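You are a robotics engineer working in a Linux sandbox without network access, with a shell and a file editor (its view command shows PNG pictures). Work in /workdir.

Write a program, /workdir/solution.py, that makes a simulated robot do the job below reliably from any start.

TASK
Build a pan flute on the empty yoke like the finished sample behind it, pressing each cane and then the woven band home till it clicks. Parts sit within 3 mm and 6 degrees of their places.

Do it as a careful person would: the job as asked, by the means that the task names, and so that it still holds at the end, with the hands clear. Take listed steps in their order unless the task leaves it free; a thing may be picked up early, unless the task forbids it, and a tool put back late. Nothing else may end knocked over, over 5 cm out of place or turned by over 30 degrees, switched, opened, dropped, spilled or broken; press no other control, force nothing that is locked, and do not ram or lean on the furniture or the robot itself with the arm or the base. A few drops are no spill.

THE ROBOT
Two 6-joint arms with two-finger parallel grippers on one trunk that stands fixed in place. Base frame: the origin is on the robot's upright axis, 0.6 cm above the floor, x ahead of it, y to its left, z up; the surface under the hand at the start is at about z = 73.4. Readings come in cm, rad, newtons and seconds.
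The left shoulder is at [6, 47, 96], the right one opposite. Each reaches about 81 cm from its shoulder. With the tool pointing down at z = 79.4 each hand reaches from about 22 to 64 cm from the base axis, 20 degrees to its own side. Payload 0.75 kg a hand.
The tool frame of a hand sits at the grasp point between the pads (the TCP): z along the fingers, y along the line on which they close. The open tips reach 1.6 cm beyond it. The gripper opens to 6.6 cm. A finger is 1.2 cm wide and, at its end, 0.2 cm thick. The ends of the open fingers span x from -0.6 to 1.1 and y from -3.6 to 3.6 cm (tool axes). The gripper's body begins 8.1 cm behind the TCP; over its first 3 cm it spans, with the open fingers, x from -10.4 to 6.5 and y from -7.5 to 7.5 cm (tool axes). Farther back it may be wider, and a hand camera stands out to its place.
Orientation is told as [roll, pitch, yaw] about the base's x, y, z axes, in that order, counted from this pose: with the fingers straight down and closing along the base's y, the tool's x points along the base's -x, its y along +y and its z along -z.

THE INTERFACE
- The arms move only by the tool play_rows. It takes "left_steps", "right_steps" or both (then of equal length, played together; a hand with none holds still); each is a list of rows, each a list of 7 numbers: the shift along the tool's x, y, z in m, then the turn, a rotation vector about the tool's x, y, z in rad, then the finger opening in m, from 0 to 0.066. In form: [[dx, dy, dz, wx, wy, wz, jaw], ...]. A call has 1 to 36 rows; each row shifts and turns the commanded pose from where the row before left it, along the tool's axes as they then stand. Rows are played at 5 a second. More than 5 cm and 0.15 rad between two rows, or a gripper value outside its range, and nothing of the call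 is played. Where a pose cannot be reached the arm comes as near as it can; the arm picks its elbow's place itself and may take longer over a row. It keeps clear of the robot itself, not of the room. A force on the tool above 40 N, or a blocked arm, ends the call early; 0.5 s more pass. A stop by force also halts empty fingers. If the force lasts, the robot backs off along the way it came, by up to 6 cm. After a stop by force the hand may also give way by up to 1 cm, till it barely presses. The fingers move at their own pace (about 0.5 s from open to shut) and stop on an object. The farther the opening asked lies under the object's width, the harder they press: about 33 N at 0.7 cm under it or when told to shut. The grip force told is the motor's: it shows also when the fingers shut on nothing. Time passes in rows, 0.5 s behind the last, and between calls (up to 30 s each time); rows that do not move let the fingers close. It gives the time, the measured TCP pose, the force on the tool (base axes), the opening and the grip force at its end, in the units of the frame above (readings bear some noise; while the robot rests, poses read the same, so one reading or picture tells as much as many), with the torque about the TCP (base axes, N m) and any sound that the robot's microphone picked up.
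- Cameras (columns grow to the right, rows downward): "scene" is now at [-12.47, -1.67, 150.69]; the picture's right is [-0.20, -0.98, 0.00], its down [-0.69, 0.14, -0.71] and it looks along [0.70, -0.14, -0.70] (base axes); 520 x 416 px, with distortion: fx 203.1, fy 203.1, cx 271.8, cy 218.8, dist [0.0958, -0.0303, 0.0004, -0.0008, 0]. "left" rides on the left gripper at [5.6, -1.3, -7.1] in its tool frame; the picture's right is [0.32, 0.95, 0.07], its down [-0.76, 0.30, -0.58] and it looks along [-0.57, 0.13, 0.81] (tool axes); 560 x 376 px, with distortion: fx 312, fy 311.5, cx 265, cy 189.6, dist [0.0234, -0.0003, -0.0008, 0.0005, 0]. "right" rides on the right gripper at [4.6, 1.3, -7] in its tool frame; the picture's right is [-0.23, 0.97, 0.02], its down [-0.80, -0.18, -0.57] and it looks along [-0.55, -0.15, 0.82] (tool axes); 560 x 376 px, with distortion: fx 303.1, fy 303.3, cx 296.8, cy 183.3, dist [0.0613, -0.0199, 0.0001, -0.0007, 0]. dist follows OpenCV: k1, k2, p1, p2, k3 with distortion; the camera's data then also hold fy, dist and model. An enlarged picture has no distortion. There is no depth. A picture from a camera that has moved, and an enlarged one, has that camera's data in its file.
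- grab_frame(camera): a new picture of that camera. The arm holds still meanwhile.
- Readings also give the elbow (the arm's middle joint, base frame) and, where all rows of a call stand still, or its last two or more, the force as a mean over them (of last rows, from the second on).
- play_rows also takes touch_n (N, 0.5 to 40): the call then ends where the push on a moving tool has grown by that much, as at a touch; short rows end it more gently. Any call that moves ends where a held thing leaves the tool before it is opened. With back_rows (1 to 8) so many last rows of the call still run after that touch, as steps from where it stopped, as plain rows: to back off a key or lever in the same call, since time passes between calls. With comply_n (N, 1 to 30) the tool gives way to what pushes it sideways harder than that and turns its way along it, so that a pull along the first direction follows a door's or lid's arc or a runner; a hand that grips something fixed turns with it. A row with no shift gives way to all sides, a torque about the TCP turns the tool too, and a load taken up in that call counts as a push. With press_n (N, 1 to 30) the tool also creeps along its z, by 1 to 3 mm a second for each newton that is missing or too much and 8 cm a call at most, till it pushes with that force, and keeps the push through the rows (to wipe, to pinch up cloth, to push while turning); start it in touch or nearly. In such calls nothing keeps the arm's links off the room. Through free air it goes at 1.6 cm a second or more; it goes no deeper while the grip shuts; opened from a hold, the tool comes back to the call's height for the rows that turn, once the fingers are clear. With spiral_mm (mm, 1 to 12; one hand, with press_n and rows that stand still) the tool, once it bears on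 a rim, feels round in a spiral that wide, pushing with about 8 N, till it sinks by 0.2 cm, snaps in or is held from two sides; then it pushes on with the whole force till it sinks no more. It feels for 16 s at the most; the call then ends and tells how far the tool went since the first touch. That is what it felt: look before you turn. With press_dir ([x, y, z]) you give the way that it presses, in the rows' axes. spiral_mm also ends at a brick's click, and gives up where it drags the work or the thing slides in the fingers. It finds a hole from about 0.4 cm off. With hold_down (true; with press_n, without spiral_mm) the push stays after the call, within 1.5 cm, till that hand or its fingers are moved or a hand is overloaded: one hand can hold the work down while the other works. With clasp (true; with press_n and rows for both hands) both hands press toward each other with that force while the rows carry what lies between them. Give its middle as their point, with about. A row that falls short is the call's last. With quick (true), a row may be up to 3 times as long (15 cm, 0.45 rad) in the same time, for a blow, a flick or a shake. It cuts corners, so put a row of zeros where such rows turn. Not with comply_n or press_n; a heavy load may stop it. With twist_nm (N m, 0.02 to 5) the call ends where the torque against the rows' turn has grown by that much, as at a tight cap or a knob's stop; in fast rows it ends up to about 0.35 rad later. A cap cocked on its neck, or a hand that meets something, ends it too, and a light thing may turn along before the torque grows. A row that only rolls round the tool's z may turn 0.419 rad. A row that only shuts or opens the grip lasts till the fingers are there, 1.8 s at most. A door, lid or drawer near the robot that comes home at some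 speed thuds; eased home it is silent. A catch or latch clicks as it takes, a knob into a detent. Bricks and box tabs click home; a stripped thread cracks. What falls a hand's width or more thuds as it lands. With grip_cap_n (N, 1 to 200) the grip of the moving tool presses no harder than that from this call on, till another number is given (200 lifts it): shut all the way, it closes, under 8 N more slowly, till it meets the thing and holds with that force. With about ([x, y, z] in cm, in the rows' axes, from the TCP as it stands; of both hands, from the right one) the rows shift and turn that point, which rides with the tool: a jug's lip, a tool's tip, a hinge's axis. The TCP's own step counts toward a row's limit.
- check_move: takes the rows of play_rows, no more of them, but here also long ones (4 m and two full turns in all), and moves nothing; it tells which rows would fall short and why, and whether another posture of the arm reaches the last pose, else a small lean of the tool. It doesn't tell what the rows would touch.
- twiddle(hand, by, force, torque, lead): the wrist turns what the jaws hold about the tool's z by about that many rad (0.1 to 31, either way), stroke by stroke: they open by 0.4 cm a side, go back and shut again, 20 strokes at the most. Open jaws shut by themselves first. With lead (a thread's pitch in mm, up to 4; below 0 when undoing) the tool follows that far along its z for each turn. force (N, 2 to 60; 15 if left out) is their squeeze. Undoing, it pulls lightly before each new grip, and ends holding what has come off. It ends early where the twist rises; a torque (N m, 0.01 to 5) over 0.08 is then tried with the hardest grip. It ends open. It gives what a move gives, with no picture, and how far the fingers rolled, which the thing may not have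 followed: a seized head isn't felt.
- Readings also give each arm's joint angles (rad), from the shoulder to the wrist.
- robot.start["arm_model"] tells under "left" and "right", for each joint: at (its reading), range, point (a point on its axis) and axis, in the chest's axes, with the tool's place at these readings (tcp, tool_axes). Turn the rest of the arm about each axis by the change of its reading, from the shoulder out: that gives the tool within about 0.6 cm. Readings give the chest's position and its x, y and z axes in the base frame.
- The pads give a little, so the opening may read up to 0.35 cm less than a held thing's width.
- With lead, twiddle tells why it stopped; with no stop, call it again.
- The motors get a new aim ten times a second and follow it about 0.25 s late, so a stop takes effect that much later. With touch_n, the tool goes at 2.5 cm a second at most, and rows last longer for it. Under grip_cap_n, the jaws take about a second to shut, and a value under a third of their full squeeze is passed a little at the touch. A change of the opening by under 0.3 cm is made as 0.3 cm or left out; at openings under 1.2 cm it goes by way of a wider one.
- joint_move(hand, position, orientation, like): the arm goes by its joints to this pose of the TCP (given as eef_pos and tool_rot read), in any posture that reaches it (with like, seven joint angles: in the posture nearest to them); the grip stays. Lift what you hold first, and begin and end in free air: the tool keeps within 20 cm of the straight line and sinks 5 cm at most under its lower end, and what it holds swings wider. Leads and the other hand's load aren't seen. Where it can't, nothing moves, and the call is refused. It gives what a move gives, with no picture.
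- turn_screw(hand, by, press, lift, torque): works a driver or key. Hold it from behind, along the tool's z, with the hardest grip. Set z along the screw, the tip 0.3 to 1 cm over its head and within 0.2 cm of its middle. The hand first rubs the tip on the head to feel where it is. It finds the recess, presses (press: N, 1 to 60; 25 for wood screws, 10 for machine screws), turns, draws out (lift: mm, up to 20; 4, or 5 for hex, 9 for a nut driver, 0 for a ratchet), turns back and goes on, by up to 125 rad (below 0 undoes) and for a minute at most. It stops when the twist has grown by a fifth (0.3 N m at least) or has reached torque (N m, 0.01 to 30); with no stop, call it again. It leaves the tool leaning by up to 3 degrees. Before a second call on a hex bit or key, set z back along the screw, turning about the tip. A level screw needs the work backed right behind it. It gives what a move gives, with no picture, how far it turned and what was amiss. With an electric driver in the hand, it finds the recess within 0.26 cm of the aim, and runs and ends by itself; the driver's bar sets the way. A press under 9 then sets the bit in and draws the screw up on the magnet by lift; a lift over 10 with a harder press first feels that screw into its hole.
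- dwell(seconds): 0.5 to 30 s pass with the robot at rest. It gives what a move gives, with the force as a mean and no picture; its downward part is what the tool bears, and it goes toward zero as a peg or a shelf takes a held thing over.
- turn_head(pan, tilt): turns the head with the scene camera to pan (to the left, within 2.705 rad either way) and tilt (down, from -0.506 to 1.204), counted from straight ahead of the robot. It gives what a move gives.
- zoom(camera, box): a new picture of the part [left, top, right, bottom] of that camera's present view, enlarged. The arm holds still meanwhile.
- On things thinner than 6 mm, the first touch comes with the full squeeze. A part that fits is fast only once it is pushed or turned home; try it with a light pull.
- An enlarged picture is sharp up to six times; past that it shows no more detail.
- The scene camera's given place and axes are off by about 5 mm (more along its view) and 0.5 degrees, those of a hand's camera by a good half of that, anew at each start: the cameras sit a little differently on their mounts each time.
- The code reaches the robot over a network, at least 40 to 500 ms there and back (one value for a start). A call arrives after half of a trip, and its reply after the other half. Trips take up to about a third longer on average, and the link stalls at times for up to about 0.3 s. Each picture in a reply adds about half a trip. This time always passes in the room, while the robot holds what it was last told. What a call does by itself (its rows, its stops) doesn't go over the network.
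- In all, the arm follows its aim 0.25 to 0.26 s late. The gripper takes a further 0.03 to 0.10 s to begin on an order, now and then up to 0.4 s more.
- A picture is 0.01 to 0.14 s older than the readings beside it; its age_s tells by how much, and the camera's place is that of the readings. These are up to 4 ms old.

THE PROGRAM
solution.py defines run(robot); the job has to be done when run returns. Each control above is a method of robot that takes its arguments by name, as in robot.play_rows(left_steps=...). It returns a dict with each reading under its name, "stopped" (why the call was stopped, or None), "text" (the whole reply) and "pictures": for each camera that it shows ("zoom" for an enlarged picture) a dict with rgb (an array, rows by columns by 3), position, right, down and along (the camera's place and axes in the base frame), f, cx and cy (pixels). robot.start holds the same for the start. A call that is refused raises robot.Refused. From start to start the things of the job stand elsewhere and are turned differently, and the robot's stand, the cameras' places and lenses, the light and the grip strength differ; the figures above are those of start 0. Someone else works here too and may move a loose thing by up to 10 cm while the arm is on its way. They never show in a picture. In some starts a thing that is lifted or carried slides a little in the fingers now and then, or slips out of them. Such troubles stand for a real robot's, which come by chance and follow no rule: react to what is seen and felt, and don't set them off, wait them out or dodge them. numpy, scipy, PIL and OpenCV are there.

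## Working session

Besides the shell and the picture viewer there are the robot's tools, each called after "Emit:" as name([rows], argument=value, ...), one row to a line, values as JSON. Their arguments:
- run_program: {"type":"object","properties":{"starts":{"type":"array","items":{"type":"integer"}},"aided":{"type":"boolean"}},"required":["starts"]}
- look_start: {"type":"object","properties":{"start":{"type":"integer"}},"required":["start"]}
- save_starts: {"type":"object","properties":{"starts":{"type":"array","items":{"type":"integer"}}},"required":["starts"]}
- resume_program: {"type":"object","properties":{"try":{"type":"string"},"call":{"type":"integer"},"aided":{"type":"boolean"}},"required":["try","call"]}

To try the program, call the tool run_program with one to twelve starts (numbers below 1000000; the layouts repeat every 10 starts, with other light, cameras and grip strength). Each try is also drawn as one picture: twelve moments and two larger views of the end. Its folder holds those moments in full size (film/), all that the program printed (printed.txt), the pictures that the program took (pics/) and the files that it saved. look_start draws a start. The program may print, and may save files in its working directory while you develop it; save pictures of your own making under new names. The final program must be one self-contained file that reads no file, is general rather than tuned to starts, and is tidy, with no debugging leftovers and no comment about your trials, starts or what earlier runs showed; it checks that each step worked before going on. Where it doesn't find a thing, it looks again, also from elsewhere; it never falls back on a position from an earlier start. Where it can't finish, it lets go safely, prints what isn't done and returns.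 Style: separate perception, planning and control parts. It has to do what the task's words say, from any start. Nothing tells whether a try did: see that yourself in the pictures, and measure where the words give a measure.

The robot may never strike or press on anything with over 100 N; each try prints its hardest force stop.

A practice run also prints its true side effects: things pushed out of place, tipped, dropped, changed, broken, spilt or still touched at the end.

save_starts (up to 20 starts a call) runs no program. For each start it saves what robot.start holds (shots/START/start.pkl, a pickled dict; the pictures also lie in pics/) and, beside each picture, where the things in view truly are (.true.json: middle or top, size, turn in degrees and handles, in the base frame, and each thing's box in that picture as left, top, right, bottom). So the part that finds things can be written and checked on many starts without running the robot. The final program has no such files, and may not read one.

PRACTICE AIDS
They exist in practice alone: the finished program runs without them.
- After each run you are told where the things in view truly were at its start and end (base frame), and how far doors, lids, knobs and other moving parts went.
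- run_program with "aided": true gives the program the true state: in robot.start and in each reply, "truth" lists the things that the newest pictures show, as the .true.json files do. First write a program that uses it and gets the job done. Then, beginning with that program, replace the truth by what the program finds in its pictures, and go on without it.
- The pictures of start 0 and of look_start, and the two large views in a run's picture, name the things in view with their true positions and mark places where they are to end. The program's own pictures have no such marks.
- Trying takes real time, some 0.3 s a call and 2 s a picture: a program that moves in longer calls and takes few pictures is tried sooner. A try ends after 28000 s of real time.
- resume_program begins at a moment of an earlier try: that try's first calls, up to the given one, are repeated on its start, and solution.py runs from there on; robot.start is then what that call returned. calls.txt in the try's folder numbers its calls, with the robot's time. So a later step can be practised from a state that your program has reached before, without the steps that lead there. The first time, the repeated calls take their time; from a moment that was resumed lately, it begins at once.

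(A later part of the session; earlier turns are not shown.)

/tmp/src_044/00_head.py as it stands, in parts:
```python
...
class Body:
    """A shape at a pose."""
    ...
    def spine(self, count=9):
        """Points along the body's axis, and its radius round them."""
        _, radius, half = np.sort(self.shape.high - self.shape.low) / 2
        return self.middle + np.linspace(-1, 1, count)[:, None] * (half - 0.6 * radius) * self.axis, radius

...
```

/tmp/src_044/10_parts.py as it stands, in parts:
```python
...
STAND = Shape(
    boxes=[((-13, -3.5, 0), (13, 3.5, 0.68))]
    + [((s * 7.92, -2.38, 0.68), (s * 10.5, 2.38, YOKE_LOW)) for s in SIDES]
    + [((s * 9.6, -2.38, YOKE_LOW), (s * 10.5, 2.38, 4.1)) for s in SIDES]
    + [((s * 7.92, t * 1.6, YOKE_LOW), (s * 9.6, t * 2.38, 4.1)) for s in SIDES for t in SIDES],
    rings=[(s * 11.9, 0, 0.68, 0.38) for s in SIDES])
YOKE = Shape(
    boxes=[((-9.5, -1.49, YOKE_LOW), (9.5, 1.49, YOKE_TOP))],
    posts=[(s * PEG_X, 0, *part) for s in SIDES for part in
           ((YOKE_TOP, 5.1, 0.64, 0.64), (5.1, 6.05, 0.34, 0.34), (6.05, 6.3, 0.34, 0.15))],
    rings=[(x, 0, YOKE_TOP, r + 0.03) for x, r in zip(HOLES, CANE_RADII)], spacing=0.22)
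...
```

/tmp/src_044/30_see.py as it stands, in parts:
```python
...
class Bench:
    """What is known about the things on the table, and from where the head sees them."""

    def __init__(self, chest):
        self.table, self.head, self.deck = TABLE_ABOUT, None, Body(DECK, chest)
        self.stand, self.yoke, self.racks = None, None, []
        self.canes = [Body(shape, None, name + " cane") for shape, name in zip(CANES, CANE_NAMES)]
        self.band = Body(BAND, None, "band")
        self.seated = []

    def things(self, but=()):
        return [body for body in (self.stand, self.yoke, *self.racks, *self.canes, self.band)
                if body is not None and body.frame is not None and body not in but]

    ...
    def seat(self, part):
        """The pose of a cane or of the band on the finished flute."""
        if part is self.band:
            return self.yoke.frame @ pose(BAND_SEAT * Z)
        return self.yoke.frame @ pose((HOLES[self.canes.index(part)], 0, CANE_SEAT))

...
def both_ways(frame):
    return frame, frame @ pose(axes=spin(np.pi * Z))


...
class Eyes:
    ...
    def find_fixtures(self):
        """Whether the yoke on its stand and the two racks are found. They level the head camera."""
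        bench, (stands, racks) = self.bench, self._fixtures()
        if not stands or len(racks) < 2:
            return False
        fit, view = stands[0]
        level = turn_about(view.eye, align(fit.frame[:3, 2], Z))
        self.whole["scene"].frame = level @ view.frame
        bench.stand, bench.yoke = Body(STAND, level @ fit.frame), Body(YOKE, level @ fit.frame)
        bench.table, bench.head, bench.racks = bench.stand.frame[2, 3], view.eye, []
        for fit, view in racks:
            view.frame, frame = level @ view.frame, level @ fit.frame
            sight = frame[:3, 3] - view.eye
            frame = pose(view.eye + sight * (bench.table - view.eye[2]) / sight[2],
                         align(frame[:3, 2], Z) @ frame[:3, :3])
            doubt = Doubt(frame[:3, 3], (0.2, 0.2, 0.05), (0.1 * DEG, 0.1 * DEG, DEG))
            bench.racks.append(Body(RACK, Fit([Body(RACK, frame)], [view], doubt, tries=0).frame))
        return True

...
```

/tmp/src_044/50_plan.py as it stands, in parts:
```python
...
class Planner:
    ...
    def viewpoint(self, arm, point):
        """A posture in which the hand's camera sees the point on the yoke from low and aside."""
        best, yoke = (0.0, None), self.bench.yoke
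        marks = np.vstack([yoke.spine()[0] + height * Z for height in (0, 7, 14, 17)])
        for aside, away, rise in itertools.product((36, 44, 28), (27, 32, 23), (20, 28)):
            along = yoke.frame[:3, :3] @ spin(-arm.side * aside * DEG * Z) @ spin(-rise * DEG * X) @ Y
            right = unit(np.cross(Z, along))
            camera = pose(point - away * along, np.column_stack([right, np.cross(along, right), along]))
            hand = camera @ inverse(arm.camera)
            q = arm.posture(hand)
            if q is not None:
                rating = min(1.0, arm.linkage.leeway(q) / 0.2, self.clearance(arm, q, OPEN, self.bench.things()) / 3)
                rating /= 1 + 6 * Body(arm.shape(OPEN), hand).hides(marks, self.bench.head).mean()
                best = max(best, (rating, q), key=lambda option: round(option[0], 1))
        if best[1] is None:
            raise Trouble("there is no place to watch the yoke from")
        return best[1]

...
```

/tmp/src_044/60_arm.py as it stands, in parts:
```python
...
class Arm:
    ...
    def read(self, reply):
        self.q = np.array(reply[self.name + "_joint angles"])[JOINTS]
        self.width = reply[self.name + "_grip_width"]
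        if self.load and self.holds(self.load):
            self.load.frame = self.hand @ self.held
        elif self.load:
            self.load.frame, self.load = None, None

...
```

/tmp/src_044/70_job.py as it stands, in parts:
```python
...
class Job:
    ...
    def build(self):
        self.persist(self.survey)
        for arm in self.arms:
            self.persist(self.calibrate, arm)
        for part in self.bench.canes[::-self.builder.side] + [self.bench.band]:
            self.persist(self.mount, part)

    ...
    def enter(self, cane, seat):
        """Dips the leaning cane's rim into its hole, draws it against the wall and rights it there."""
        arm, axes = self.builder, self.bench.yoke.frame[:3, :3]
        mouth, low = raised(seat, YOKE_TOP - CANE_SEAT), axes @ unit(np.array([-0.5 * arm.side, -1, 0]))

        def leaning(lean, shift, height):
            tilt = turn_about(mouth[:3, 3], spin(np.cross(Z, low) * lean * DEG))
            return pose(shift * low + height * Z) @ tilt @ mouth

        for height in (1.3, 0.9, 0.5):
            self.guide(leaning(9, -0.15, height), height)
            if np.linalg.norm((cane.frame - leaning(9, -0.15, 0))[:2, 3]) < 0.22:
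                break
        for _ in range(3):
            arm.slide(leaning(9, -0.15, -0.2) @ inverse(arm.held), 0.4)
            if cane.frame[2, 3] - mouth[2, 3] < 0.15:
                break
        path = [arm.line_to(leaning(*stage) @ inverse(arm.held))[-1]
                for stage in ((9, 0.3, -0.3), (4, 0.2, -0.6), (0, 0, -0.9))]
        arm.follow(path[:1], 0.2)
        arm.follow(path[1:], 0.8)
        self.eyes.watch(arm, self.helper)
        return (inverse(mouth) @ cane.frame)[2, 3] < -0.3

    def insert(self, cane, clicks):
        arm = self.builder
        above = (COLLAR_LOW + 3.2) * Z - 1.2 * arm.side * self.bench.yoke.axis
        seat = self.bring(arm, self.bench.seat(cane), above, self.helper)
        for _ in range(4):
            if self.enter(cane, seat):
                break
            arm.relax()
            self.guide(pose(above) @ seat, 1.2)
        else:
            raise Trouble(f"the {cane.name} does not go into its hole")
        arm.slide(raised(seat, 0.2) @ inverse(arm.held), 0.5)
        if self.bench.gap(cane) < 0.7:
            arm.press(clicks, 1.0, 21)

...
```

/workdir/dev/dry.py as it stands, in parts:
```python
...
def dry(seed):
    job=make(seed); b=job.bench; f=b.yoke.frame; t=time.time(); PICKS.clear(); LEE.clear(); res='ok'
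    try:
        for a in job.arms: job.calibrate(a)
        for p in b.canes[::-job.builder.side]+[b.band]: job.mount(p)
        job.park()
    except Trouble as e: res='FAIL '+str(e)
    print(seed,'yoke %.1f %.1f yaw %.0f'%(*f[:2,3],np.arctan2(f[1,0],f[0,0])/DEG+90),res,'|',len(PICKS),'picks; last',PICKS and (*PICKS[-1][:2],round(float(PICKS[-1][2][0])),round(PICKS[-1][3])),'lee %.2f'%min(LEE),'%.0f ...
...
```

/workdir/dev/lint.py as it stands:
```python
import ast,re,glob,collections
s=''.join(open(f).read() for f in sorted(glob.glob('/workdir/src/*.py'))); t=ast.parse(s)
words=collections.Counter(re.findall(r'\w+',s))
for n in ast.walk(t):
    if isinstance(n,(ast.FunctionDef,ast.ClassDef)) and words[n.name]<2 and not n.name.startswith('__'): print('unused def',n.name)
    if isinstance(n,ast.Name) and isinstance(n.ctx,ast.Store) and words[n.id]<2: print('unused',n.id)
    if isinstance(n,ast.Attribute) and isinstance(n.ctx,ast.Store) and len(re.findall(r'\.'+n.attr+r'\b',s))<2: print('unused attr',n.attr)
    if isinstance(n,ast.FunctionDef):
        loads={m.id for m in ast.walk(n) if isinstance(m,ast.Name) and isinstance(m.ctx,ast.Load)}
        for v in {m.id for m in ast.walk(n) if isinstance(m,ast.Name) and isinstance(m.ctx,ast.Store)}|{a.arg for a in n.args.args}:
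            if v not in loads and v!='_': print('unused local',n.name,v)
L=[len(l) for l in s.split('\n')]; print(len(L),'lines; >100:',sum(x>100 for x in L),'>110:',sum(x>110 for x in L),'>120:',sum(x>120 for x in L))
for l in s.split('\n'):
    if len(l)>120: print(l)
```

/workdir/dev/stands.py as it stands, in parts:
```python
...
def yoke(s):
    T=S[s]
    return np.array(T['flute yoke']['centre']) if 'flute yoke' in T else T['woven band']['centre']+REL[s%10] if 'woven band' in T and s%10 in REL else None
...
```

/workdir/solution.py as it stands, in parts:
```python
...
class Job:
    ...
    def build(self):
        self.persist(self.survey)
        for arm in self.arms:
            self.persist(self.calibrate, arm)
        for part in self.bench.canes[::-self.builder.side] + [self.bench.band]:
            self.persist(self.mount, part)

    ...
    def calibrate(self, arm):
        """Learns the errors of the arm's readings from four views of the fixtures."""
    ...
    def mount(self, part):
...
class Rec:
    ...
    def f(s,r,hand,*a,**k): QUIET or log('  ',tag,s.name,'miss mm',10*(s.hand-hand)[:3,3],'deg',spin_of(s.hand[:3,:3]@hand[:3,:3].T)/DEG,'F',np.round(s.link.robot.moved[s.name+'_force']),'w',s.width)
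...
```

Emit:
run_program(starts=[174,175,176,177,178,179,180,181,182,183,184,185])

```text
start 174: the program ran to its end; ended at 1459 s after 552 calls; force stops 0; side effects: none; picture: runs/044_start174/film.png
truly, at the start (base frame, cm): red-banded cane middle [61.6, -31.5, 82.3], turned -89.0 degrees; orange-banded cane middle [60.8, 19.9, 81.4], turned -89.0 degrees; yellow-banded cane middle [61.7, -36.7, 80.6], turned -89.0 degrees; green-banded cane middle [61.0, 9.5, 80.2], turned -89.0 degrees; teal-banded cane middle [60.9, 14.7, 79.6], turned -89.0 degrees; blue-banded cane middle [61.8, -41.9, 79.0], turned -89.0 degrees; purple-banded cane middle [60.8, 25.1, 78.4], turned -89.0 degrees; woven band middle [50.7, -22.6, 74.4], turned -53.0 degrees; flute yoke middle [60.3, -9.7, 78.3], turned -89.0 degrees; comb frame middle [62.7, 93.9, 79.4], turned -89.0 degrees
truly, at the end (base frame, cm): red-banded cane middle [60.2, -3.3, 82.7], turned 15.0 degrees; orange-banded cane middle [60.2, -5.6, 81.8], turned -170.0 degrees; yellow-banded cane middle [60.3, -7.9, 81.0], turned -83.0 degrees; green-banded cane middle [60.3, -10.1, 80.6], turned 174.0 degrees; teal-banded cane middle [60.4, -12.2, 80.0], turned -175.0 degrees; blue-banded cane middle [60.4, -14.3, 79.4], turned -70.0 degrees; purple-banded cane middle [60.4, -16.2, 78.8], turned -108.0 degrees; woven band middle [60.3, -9.6, 79.7], turned -89.0 degrees
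The pan flute is built.

start 175: the program ran to its end; ended at 997 s after 481 calls; force stops 0; side effects: none; picture: runs/044_start175/film.png
truly, at the start (base frame, cm): red-banded cane middle [56.6, 25.1, 81.8], turned -90.0 degrees; orange-banded cane middle [56.5, 35.5, 80.9], turned -90.0 degrees; yellow-banded cane middle [56.5, 30.3, 80.1], turned -90.0 degrees; green-banded cane middle [56.5, 40.7, 79.7], turned -90.0 degrees; teal-banded cane middle [56.7, -21.1, 79.0], turned -90.0 degrees; blue-banded cane middle [56.7, -15.9, 78.4], turned -90.0 degrees; purple-banded cane middle [56.7, -26.3, 77.9], turned -90.0 degrees; woven band middle [34.3, -8.1, 73.8], turned -131.0 degrees; flute yoke middle [55.6, 5.9, 77.7], turned -90.0 degrees
truly, at the end (base frame, cm): red-banded cane middle [55.6, 12.3, 82.2], turned 135.0 degrees; orange-banded cane middle [55.6, 9.9, 81.3], turned -66.0 degrees; yellow-banded cane middle [55.6, 7.6, 80.5], turned -170.0 degrees; green-banded cane middle [55.6, 5.4, 80.1], turned -90.0 degrees; teal-banded cane middle [55.7, 3.3, 79.4], turned 161.0 degrees; blue-banded cane middle [55.7, 1.3, 78.8], turned -95.0 degrees; purple-banded cane middle [55.7, -0.7, 78.3], turned 172.0 degrees; woven band middle [55.6, 5.9, 79.2], turned -90.0 degrees
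The pan flute is built.

start 176: the program ran to its end; ended at 694 s after 418 calls; force stops 0; side effects: none; picture: runs/044_start176/film.png
truly, at the start (base frame, cm): red-banded cane middle [57.1, 15.9, 83.1], turned -88.0 degrees; orange-banded cane middle [58.6, -35.5, 82.2], turned -88.0 degrees; yellow-banded cane middle [56.9, 21.1, 81.4], turned -88.0 degrees; green-banded cane middle [58.4, -30.3, 81.0], turned -88.0 degrees; teal-banded cane middle [57.2, 10.7, 80.3], turned -88.0 degrees; blue-banded cane middle [56.8, 26.1, 79.7], turned -86.0 degrees; purple-banded cane middle [58.7, -40.7, 79.2], turned -88.0 degrees; woven band middle [49.7, -28.7, 75.1], turned -102.0 degrees; flute yoke middle [56.8, -8.5, 79.0], turned -88.0 degrees
truly, at the end (base frame, cm): red-banded cane middle [56.6, -2.2, 83.5], turned 144.0 degrees; orange-banded cane middle [56.6, -4.6, 82.6], turned -85.0 degrees; yellow-banded cane middle [56.7, -6.9, 81.8], turned 111.0 degrees; green-banded cane middle [56.8, -9.1, 81.4], turned -85.0 degrees; teal-banded cane middle [56.8, -11.2, 80.7], turned -135.0 degrees; blue-banded cane middle [56.9, -13.2, 80.1], turned -116.0 degrees; purple-banded cane middle [56.9, -15.2, 79.6], turned -75.0 degrees; woven band middle [56.7, -8.6, 80.5], turned -89.0 degrees
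The pan flute is built.

start 177: the program ran to its end; ended at 795 s after 409 calls; force stops 0; side effects: none; picture: runs/044_start177/film.png
truly, at the start (base frame, cm): red-banded cane middle [54.0, 7.9, 83.7], turned -88.0 degrees; orange-banded cane middle [55.4, -38.3, 82.8], turned -88.0 degrees; yellow-banded cane middle [54.1, 2.7, 82.0], turned -88.0 degrees; green-banded cane middle [55.8, -48.7, 81.6], turned -88.0 degrees; teal-banded cane middle [53.8, 13.1, 80.9], turned -88.0 degrees; blue-banded cane middle [55.6, -43.5, 80.3], turned -88.0 degrees; purple-banded cane middle [53.6, 18.3, 79.8], turned -88.0 degrees; woven band middle [45.4, -26.0, 75.7], turned -88.0 degrees
truly, at the end (base frame, cm): red-banded cane middle [53.5, -10.1, 84.1], turned 152.0 degrees; orange-banded cane middle [53.6, -12.5, 83.2], turned 78.0 degrees; yellow-banded cane middle [53.7, -14.8, 82.4], turned -24.0 degrees; green-banded cane middle [53.7, -17.0, 82.0], turned -73.0 degrees; teal-banded cane middle [53.8, -19.1, 81.3], turned -102.0 degrees; blue-banded cane middle [53.8, -21.1, 80.7], turned 81.0 degrees; purple-banded cane middle [53.9, -23.1, 80.2], turned 9.0 degrees; woven band middle [53.7, -16.5, 81.0], turned -88.0 degrees; flute yoke middle [53.7, -16.5, 79.6], turned -88.0 degrees
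The pan flute is built.

start 178: the program ran to its end; ended at 694 s after 384 calls; force stops 0; side effects: none; picture: runs/044_start178/film.png
truly, at the start (base frame, cm): red-banded cane middle [57.9, -39.4, 82.8], turned -85.0 degrees; orange-banded cane middle [52.3, 22.1, 81.9], turned -85.0 degrees; yellow-banded cane middle [52.8, 16.9, 81.1], turned -85.0 degrees; green-banded cane middle [57.5, -34.2, 80.7], turned -85.0 degrees; teal-banded cane middle [53.3, 11.8, 80.1], turned -85.0 degrees; blue-banded cane middle [58.4, -44.6, 79.5], turned -85.0 degrees; purple-banded cane middle [53.8, 6.6, 78.9], turned -85.0 degrees; woven band middle [42.4, -23.3, 74.9], turned -110.0 degrees; flute yoke middle [54.5, -12.6, 78.8], turned -85.0 degrees
truly, at the end (base frame, cm): red-banded cane middle [54.0, -6.3, 83.2], turned -87.0 degrees; orange-banded cane middle [54.2, -8.7, 82.3], turned -99.0 degrees; yellow-banded cane middle [54.4, -10.9, 81.5], turned -99.0 degrees; green-banded cane middle [54.6, -13.1, 81.1], turned 61.0 degrees; teal-banded cane middle [54.8, -15.2, 80.5], turned 20.0 degrees; blue-banded cane middle [55.0, -17.3, 79.9], turned -62.0 degrees; purple-banded cane middle [55.1, -19.2, 79.3], turned -19.0 degrees; woven band middle [54.5, -12.6, 80.2], turned -85.0 degrees
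The pan flute is built.

start 179: the program ran to its end; ended at 1006 s after 501 calls; force stops 0; side effects: none; picture: runs/044_start179/film.png
truly, at the start (base frame, cm): red-banded cane middle [60.4, -27.7, 83.3], turned -87.0 degrees; orange-banded cane middle [57.4, 23.7, 82.4], turned -87.0 degrees; yellow-banded cane middle [60.7, -32.8, 81.6], turned -87.0 degrees; green-banded cane middle [56.8, 34.0, 81.2], turned -87.0 degrees; teal-banded cane middle [57.1, 28.8, 80.5], turned -87.0 degrees; blue-banded cane middle [57.7, 18.5, 79.9], turned -87.0 degrees; purple-banded cane middle [60.1, -22.5, 79.4], turned -87.0 degrees; woven band middle [49.6, -25.1, 75.3], turned -88.0 degrees; flute yoke middle [57.8, -0.8, 79.2], turned -87.0 degrees
truly, at the end (base frame, cm): red-banded cane middle [57.4, 5.6, 83.7], turned 24.0 degrees; orange-banded cane middle [57.6, 3.3, 82.8], turned 150.0 degrees; yellow-banded cane middle [57.7, 1.0, 82.0], turned -88.0 degrees; green-banded cane middle [57.8, -1.2, 81.6], turned -114.0 degrees; teal-banded cane middle [58.0, -3.3, 80.9], turned -141.0 degrees; blue-banded cane middle [58.1, -5.3, 80.3], turned -117.0 degrees; purple-banded cane middle [58.2, -7.3, 79.8], turned -76.0 degrees; woven band middle [57.8, -0.7, 80.6], turned -87.0 degrees
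The pan flute is built.

start 180: the program ran to its end; ended at 755 s after 386 calls; force stops 0; side effects: none; picture: runs/044_start180/film.png
truly, at the start (base frame, cm): red-banded cane middle [52.4, 9.4, 82.7], turned -91.0 degrees; orange-banded cane middle [52.5, 19.8, 81.8], turned -91.0 degrees; yellow-banded cane middle [52.0, -36.8, 81.0], turned -91.0 degrees; green-banded cane middle [51.9, -42.0, 80.6], turned -91.0 degrees; teal-banded cane middle [52.5, 14.6, 80.0], turned -91.0 degrees; blue-banded cane middle [51.9, -47.2, 79.4], turned -91.0 degrees; purple-banded cane middle [52.4, 4.2, 78.8], turned -91.0 degrees; woven band middle [34.4, -28.9, 74.8], turned 87.0 degrees; flute yoke middle [51.2, -15.0, 78.7], turned -91.0 degrees; comb frame middle [56.2, 88.5, 79.8], turned -91.0 degrees; crown board middle [38.6, 96.1, 75.2], turned -91.0 degrees; foundation frame middle [56.3, 93.5, 79.8], turned -91.0 degrees; comb frame middle [56.3, 98.5, 79.8], turned -91.0 degrees
truly, at the end (base frame, cm): red-banded cane middle [51.3, -8.6, 83.1], turned -65.0 degrees; orange-banded cane middle [51.3, -11.0, 82.2], turned 17.0 degrees; yellow-banded cane middle [51.3, -13.2, 81.4], turned 74.0 degrees; green-banded cane middle [51.2, -15.4, 81.0], turned 77.0 degrees; teal-banded cane middle [51.2, -17.6, 80.4], turned -131.0 degrees; blue-banded cane middle [51.2, -19.6, 79.8], turned 89.0 degrees; purple-banded cane middle [51.2, -21.6, 79.2], turned -31.0 degrees; woven band middle [51.2, -15.0, 80.1], turned -91.0 degrees; flute yoke middle [51.2, -15.0, 78.7], turned -91.0 degrees
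The pan flute is built.

start 181: the program ran to its end; ended at 844 s after 399 calls; force stops 0; side effects: none; picture: runs/044_start181/film.png
truly, at the start (base frame, cm): red-banded cane middle [54.2, -40.6, 82.3], turned -89.0 degrees; orange-banded cane middle [53.0, 10.8, 81.4], turned -89.0 degrees; yellow-banded cane middle [52.7, 21.2, 80.6], turned -89.0 degrees; green-banded cane middle [54.1, -35.4, 80.2], turned -89.0 degrees; teal-banded cane middle [53.1, 5.6, 79.6], turned -89.0 degrees; blue-banded cane middle [52.9, 16.0, 79.0], turned -89.0 degrees; purple-banded cane middle [54.3, -45.8, 78.4], turned -89.0 degrees; woven band middle [41.9, -25.1, 74.4], turned -70.0 degrees; flute yoke middle [52.6, -13.6, 78.3], turned -89.0 degrees; comb frame middle [54.1, 90.0, 79.4], turned -89.0 degrees; foundation frame middle [54.0, 95.0, 79.4], turned -89.0 degrees
truly, at the end (base frame, cm): red-banded cane middle [52.4, -7.2, 82.7], turned -85.0 degrees; orange-banded cane middle [52.4, -9.6, 81.8], turned -72.0 degrees; yellow-banded cane middle [52.5, -11.9, 81.0], turned 19.0 degrees; green-banded cane middle [52.5, -14.1, 80.6], turned 77.0 degrees; teal-banded cane middle [52.6, -16.2, 80.0], turned -39.0 degrees; blue-banded cane middle [52.6, -18.2, 79.4], turned 14.0 degrees; purple-banded cane middle [52.7, -20.2, 78.8], turned 77.0 degrees; woven band middle [52.5, -13.6, 79.7], turned -89.0 degrees
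The pan flute is built.

start 182: the program ran to its end; ended at 684 s after 421 calls; force stops 0; side effects: none; picture: runs/044_start182/film.png
truly, at the start (base frame, cm): red-banded cane middle [53.9, 7.0, 82.8], turned -88.0 degrees; orange-banded cane middle [55.8, -44.3, 81.9], turned -88.0 degrees; yellow-banded cane middle [53.5, 17.4, 81.1], turned -88.0 degrees; green-banded cane middle [54.1, 1.8, 80.7], turned -88.0 degrees; teal-banded cane middle [55.6, -39.1, 80.1], turned -88.0 degrees; blue-banded cane middle [56.0, -49.5, 79.5], turned -88.0 degrees; purple-banded cane middle [53.7, 12.2, 78.9], turned -88.0 degrees; woven band middle [35.0, -27.3, 74.9], turned -77.0 degrees; comb frame middle [54.0, 86.2, 79.9], turned -88.0 degrees; crown board middle [36.1, 93.1, 75.3], turned -88.0 degrees; foundation frame middle [53.8, 91.2, 79.9], turned -88.0 degrees; comb frame middle [53.6, 96.2, 79.9], turned -88.0 degrees; flute yoke middle [53.8, -17.4, 78.8], turned -88.0 degrees
truly, at the end (base frame, cm): red-banded cane middle [53.6, -11.0, 83.2], turned 167.0 degrees; orange-banded cane middle [53.6, -13.4, 82.3], turned -67.0 degrees; yellow-banded cane middle [53.7, -15.7, 81.5], turned 5.0 degrees; green-banded cane middle [53.8, -17.9, 81.1], turned -24.0 degrees; teal-banded cane middle [53.9, -20.0, 80.5], turned 77.0 degrees; blue-banded cane middle [53.9, -22.0, 79.9], turned -74.0 degrees; purple-banded cane middle [54.0, -24.0, 79.3], turned 25.0 degrees; woven band middle [53.8, -17.4, 80.2], turned -88.0 degrees; flute yoke middle [53.8, -17.4, 78.8], turned -88.0 degrees
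The pan flute is built.

start 183: the program ran to its end; ended at 1036 s after 508 calls; force stops 0; side effects: none; picture: runs/044_start183/film.png
truly, at the start (base frame, cm): red-banded cane middle [59.1, -24.5, 81.9], turned -90.0 degrees; orange-banded cane middle [58.9, 21.7, 81.0], turned -90.0 degrees; yellow-banded cane middle [58.8, 32.1, 80.2], turned -90.0 degrees; green-banded cane middle [59.1, -29.7, 79.8], turned -90.0 degrees; teal-banded cane middle [58.9, 16.5, 79.2], turned -90.0 degrees; blue-banded cane middle [58.8, 26.9, 78.6], turned -90.0 degrees; purple-banded cane middle [59.2, -34.9, 78.0], turned -90.0 degrees; woven band middle [47.4, -28.7, 74.0], turned -90.0 degrees
truly, at the end (base frame, cm): red-banded cane middle [58.0, 3.7, 82.3], turned 16.0 degrees; orange-banded cane middle [58.0, 1.3, 81.4], turned 157.0 degrees; yellow-banded cane middle [58.0, -1.0, 80.6], turned -131.0 degrees; green-banded cane middle [58.0, -3.2, 80.2], turned -85.0 degrees; teal-banded cane middle [58.0, -5.3, 79.6], turned 155.0 degrees; blue-banded cane middle [58.0, -7.3, 79.0], turned -108.0 degrees; purple-banded cane middle [58.1, -9.3, 78.4], turned -69.0 degrees; woven band middle [58.0, -2.7, 79.3], turned -89.0 degrees
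The pan flute is built.

start 184: the program ran to its end; ended at 1305 s after 528 calls; force stops 0; side effects: none; picture: runs/044_start184/film.png
truly, at the start (base frame, cm): red-banded cane middle [56.6, -26.5, 81.8], turned -89.0 degrees; orange-banded cane middle [55.8, 24.9, 80.9], turned -89.0 degrees; yellow-banded cane middle [56.7, -31.7, 80.1], turned -89.0 degrees; green-banded cane middle [55.9, 14.5, 79.7], turned -89.0 degrees; teal-banded cane middle [55.8, 19.7, 79.1], turned -89.0 degrees; blue-banded cane middle [56.7, -36.9, 78.5], turned -89.0 degrees; purple-banded cane middle [55.7, 30.1, 77.9], turned -89.0 degrees; woven band middle [45.6, -17.7, 73.9], turned -53.0 degrees; comb frame middle [57.6, 98.8, 78.9], turned -89.0 degrees; foundation frame middle [57.5, 103.8, 78.9], turned -89.0 degrees; crown board middle [39.8, 106.0, 74.3], turned -89.0 degrees; flute yoke middle [55.2, -4.7, 77.8], turned -89.0 degrees; comb frame middle [57.4, 108.8, 78.9], turned -89.0 degrees
truly, at the end (base frame, cm): red-banded cane middle [55.2, 1.6, 82.2], turned 28.0 degrees; orange-banded cane middle [55.2, -0.8, 81.3], turned 156.0 degrees; yellow-banded cane middle [55.2, -3.1, 80.5], turned 53.0 degrees; green-banded cane middle [55.3, -5.3, 80.1], turned 139.0 degrees; teal-banded cane middle [55.3, -7.4, 79.5], turned 136.0 degrees; blue-banded cane middle [55.3, -9.4, 78.9], turned -84.0 degrees; purple-banded cane middle [55.4, -11.4, 78.3], turned -104.0 degrees; woven band middle [55.3, -4.8, 79.2], turned -89.0 degrees
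The pan flute is built.

start 185: the program ran to its end; ended at 1067 s after 460 calls; force stops 0; side effects: none; picture: runs/044_start185/film.png
truly, at the start (base frame, cm): red-banded cane middle [61.5, 30.1, 82.0], turned -90.0 degrees; orange-banded cane middle [61.5, 40.5, 81.1], turned -90.0 degrees; yellow-banded cane middle [61.5, 35.3, 80.3], turned -90.0 degrees; green-banded cane middle [61.5, 45.7, 79.9], turned -90.0 degrees; teal-banded cane middle [61.7, -16.1, 79.3], turned -90.0 degrees; blue-banded cane middle [61.7, -10.9, 78.7], turned -90.0 degrees; purple-banded cane middle [61.7, -21.3, 78.1], turned -90.0 degrees; woven band middle [39.3, -3.1, 74.1], turned -131.0 degrees; flute yoke middle [60.6, 10.9, 78.0], turned -90.0 degrees
truly, at the end (base frame, cm): red-banded cane middle [60.6, 17.3, 82.4], turned 146.0 degrees; orange-banded cane middle [60.6, 14.9, 81.5], turned -94.0 degrees; yellow-banded cane middle [60.6, 12.6, 80.7], turned -170.0 degrees; green-banded cane middle [60.6, 10.4, 80.3], turned -97.0 degrees; teal-banded cane middle [60.6, 8.3, 79.7], turned 163.0 degrees; blue-banded cane middle [60.6, 6.3, 79.1], turned 33.0 degrees; purple-banded cane middle [60.6, 4.3, 78.5], turned -44.0 degrees; woven band middle [60.6, 10.9, 79.4], turned -90.0 degrees
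The pan flute is built.
```

```bash
cd /workdir && python3 - <<'E'
def sub(p,a,b):
    s=open(p).read(); assert s.count(a)==1,(p,a); open(p,'w').write(s.replace(a,b))
sub('src/30_see.py','''        bench.stand, bench.yoke = Body(STAND, level @ fit.frame), Body(YOKE, level @ fit.frame)
''','''        bench.yoke = Body(YOKE, level @ fit.frame)
        bench.stand = Body(STAND, max(both_ways(bench.yoke.frame), key=lambda frame: frame[:3, 1] @ X))
''')
sub('src/30_see.py','''    """What is known about the things on the table, and from where the head sees them."""
''','''    """What is known about the things on the table, and from where the head sees them.

    The stand's y points away from the robot, whichever way round the yoke lies on it.
    """
''')
sub('src/50_plan.py','''        best, yoke = (0.0, None), self.bench.yoke
        marks = np.vstack([yoke.spine()[0]''','''        best, axes = (0.0, None), self.bench.stand.frame[:3, :3]
        marks = np.vstack([self.bench.yoke.spine()[0]''')
sub('src/50_plan.py','along = yoke.frame[:3, :3] @ spin','along = axes @ spin')
sub('src/70_job.py','arm, axes = self.builder, self.bench.yoke.frame[:3, :3]','arm, axes = self.builder, self.bench.stand.frame[:3, :3]')
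sub('src/70_job.py','arm.side * self.bench.yoke.axis','arm.side * self.bench.stand.axis')
sub('src/70_job.py','''        for part in self.bench.canes[::-self.builder.side] + [self.bench.band]:
''','''        far_first = sorted(self.bench.canes, key=lambda cane: self.builder.side * self.bench.seat(cane)[1, 3])
        for part in far_first + [self.bench.band]:
''')
E
grep -n "yoke.frame\|yoke.axis" src/*.py | cut -c1-170; cat dev/dry.py
```

```text
src/30_see.py:38:            return self.yoke.frame @ pose(BAND_SEAT * Z)
src/30_see.py:39:        return self.yoke.frame @ pose((HOLES[self.canes.index(part)], 0, CANE_SEAT))
src/30_see.py:196:        bench.stand = Body(STAND, max(both_ways(bench.yoke.frame), key=lambda frame: frame[:3, 1] @ X))
src/50_plan.py:78:            axes, turns = align(Z, frame[:3, 2]) @ self.bench.yoke.frame[:3, :3], range(0, 360, 10)
src/50_plan.py:135:        best, axes = (0.0, None), self.bench.yoke.frame[:3, :3]
# offline dry run of the planning on synthetic layouts:  python3 dev/dry.py SEED [SEED..]
import os
os.environ['OMP_NUM_THREADS']=os.environ['OPENBLAS_NUM_THREADS']='1'
exec(open('/workdir/dev/tools.py').read())
class R:
    Refused=KeyError
    def __init__(s,n): s.start=pickle.load(open(f'/workdir/shots/{n}/start.pkl','rb'))
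def _sync(s):
    s.aim=s.q+s.sag(s.q)
    if s.load: s.load.frame=s.hand@s.held
def _steps(s,ps): s.q=np.array(ps[-1]); _sync(s); LEE.append(s.linkage.leeway(s.q))
def _grip(s,j): s.jaw=s.width=min(j,OPEN); s.width=max(s.width,girth(CUR[0])-.17) if j==0 and CUR else s.width
def _press(s,c,*a): s.link.clicks=c
_fol=Arm.follow
def _follow(s,*a):
    _fol(s,*a)
    if not s.load: s.width=s.jaw
LEE=[];CUR=[];PICKS=[]
Arm.steps=_steps; Arm.grip=_grip; Arm.press=_press; Arm.follow=_follow
Arm.relax=Arm.reset_aim=Arm.steady=lambda s:None
Eyes.sight=Eyes.watch=Eyes.find_again=lambda *a,**k:None
Eyes.find_hand=lambda *a,**k:(None,True)
def _insp(s,p,w): p.frame=s.bench.seat(p); return True
Eyes.inspect=_insp
_pick=Job.pick
def pick(s,arm,part,hand): CUR[:]=[part]; PICKS.append((arm.name[0],part.name[:2],carry(inverse(part.frame)@hand,PINCH),np.arccos(-hand[2,2])/DEG)); _pick(s,arm,part,hand); CUR.clear()
def put(s,arm,spot):
    p=arm.load; g=s.bring(arm,spot,2.5*Z); arm.slide(g@inverse(arm.held)); s.release(arm)
Job.pick=pick; Job.put=put
def make(seed,xs=(48,63),ys=(-20,20)):
    r=np.random.default_rng(seed); job=Job(R(1000+seed%100)); b=job.bench
    b.table=73.8+r.uniform(-1,1); b.head=job.eyes.whole['scene'].eye
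    while True:
        f=yawpose((r.uniform(*xs),r.uniform(*ys),b.table),-90+r.uniform(-5,5))
        if np.hypot(f[0,3]-6,47-abs(f[1,3]))<70: break
    b.stand,b.yoke=Body(STAND,f),Body(YOKE,f); b.racks=[Body(RACK,f@pose((s*27,1,0))) for s in SIDES]
    holes=[carry(b.racks[0].frame,(x*RACK_PITCH,0,RACK_FLOOR)) for x in(-1.5,-.5,.5,1.5)]+[carry(b.racks[1].frame,(x*RACK_PITCH,0,RACK_FLOOR)) for x in(-1,0,1)]
    for c,k in zip(b.canes,r.permutation(7)): c.frame=pose(holes[k])
    while True:
        b.band.frame=f@yawpose((r.uniform(5,30)*r.choice([1,1,1,-1]),-r.uniform(7,23),0),r.uniform(-45,45)+180*(r.random()<.3))
        if min(t.distance(b.band.spine()[0]).min() for t in b.things([b.band]))>3.5 and b.band.corners[:,0].min()>25: break
    for a in job.arms: a.q=a.rest; _sync(a)
    job.builder,job.helper=sorted(job.arms,key=lambda arm:np.linalg.norm(arm.linkage.shoulder-b.yoke.middle))
    return job
def dry(seed):
    job=make(seed); b=job.bench; f=b.yoke.frame; t=time.time(); PICKS.clear(); LEE.clear(); res='ok'
    try:
        for a in job.arms: job.calibrate(a)
        for p in b.canes[::-job.builder.side]+[b.band]: job.mount(p)
        job.park()
    except Trouble as e: res='FAIL '+str(e)
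    print(seed,'yoke %.1f %.1f yaw %.0f'%(*f[:2,3],np.arctan2(f[1,0],f[0,0])/DEG+90),res,'|',len(PICKS),'picks; last',PICKS and (*PICKS[-1][:2],round(float(PICKS[-1][2][0])),round(PICKS[-1][3])),'lee %.2f'%min(LEE),'%.0fs'%(time.time()-t),flush=True)
if __name__=='__main__' and 'dry' in sys.argv[0]:
    for s in sys.argv[1:]: dry(int(s))
```

```bash
cd /workdir && python3 - <<'E'
p='dev/dry.py'; s=open(p).read()
s=s.replace("b.stand,b.yoke=Body(STAND,f),Body(YOKE,f);","b.stand,b.yoke=Body(STAND,f),Body(YOKE,both_ways(f)[int(os.environ.get('FLIP',0))]);")
s=s.replace("""        for a in job.arms: job.calibrate(a)
        for p in b.canes[::-job.builder.side]+[b.band]: job.mount(p)
""","""        job.survey=lambda:None; job.persist=lambda f,*a:f(*a); job.build()
""")
s=s.replace("res,'|',","res,job.builder.name,b.seated and b.seated[0].name,'|',")
open(p,'w').write(s)
E
(python3 dev/dry.py 0 1 2 3 4 5 6 7 > /tmp/d0.txt 2>&1 &  FLIP=1 python3 dev/dry.py 0 1 2 3 4 5 6 7 > /tmp/d1.txt 2>&1; wait); cat /tmp/d0.txt /tmp/d1.txt | cut -c1-120
cat src/*.py > solution.py; python3 dev/lint.py; grep -n "#" solution.py | grep -v "# ====\|# ----" | cut -c1-150; grep -n "open(\|pickle\|truth\|print(" solution.py; awk 'length>120' solution.py | wc -l
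```

```text
0 yoke 52.0 -18.4 yaw -5 ok right red cane | 10 picks; last ('r', 'ba', 3, 35) lee 0.24 9s
1 yoke 62.3 -14.2 yaw 4 ok right red cane | 12 picks; last ('r', 'ba', 9, 55) lee 0.03 18s
2 yoke 52.5 12.6 yaw -4 ok left purple cane | 11 picks; last ('l', 'ba', -5, 42) lee 0.20 10s
3 yoke 51.6 12.1 yaw 1 ok left purple cane | 10 picks; last ('l', 'ba', -7, 35) lee 0.12 7s
4 yoke 55.7 19.0 yaw -4 ok left purple cane | 10 picks; last ('l', 'ba', -5, 42) lee 0.17 7s
5 yoke 48.8 -4.7 yaw -1 ok right red cane | 13 picks; last ('r', 'ba', 3, 35) lee 0.29 8s
6 yoke 53.1 -5.2 yaw -1 ok right red cane | 12 picks; last ('r', 'ba', 3, 35) lee 0.24 6s
7 yoke 61.5 11.0 yaw -3 ok left purple cane | 12 picks; last ('l', 'ba', -9, 47) lee 0.12 30s
0 yoke 52.0 -18.4 yaw 175 ok right purple cane | 10 picks; last ('r', 'ba', -5, 42) lee 0.24 6s
1 yoke 62.3 -14.2 yaw 184 ok right purple cane | 13 picks; last ('r', 'ba', -9, 55) lee 0.03 55s
2 yoke 52.5 12.6 yaw 176 ok left red cane | 10 picks; last ('l', 'ba', 3, 35) lee 0.22 8s
3 yoke 51.6 12.1 yaw 181 ok left red cane | 11 picks; last ('l', 'ba', 3, 5) lee 0.15 7s
4 yoke 55.7 19.0 yaw 176 ok left red cane | 10 picks; last ('l', 'ba', 3, 5) lee 0.17 7s
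5 yoke 48.8 -4.7 yaw 179 ok right purple cane | 13 picks; last ('r', 'ba', -9, 25) lee 0.21 10s
6 yoke 53.1 -5.2 yaw 179 ok right purple cane | 13 picks; last ('r', 'ba', -9, 25) lee 0.13 9s
7 yoke 61.5 11.0 yaw 177 ok left red cane | 12 picks; last ('l', 'ba', 9, 47) lee 0.12 19s
1787 lines; >100: 90 >110: 32 >120: 0
15:# Geometry
197:# The parts. Their frames have x along the row of holes, from wide to narrow, and z up.
205:CANE_TOPS = [CANE_SEAT + length - BAND_SEAT for length in CANE_LENGTHS]  # over the band's seat
239:# The robot: the gripper in its tool frame, and the deck under the arms in the chest's
243:PINCH = np.array([0.3, 0.0, 0.8])  # where a part is held
244:TIP = np.array([0.82, 0.0, 1.6])  # the lowest corner of the fingers when the hand leans
245:# Cross-sections of a finger: z, least x, greatest x, inner and outer face beyond the opening.
286:# Perception: laying the edges of known shapes on pictures
513:# Perception: finding the things
596:        self.wood = None  # how much warmer in colour wood is than the table
888:# Planning: the arms' kinematics
891:JOINTS = [0, 1, 3, 4, 5, 6]  # the third of the seven readings is a fixed joint
981:# Planning: grips, viewpoints and routes
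986:OVER_CANES = CANE_TOPS[0] + 2.5  # how high over its seat the band arrives
987:ASTRIDE = 2.1  # an opening that passes the canes and still meets the band
1235:# Control: one arm
1266:    STIFFNESS = np.array([60, 240, 230, 75, 80, 15]) * 100.0  # N cm / rad
1456:# Control: the job
1727:        else:  # it has wedged: levelled again, it slides down when it is let go
1490:                print(f"Trying again, as {trouble}.")
1784:            print(f"Giving up, as {trouble}.")
1786:    print(f"Not pressed home: {missing}." if missing else "The pan flute is built.")
0
```

```bash
cd /workdir && rm -rf /tmp/src_045; cp -r src /tmp/src_045; cp solution.py /tmp/solution_045.py; md5sum solution.py
```

```text
ab9b7ef9bf2d575c3702b9bc55978551  solution.py
```

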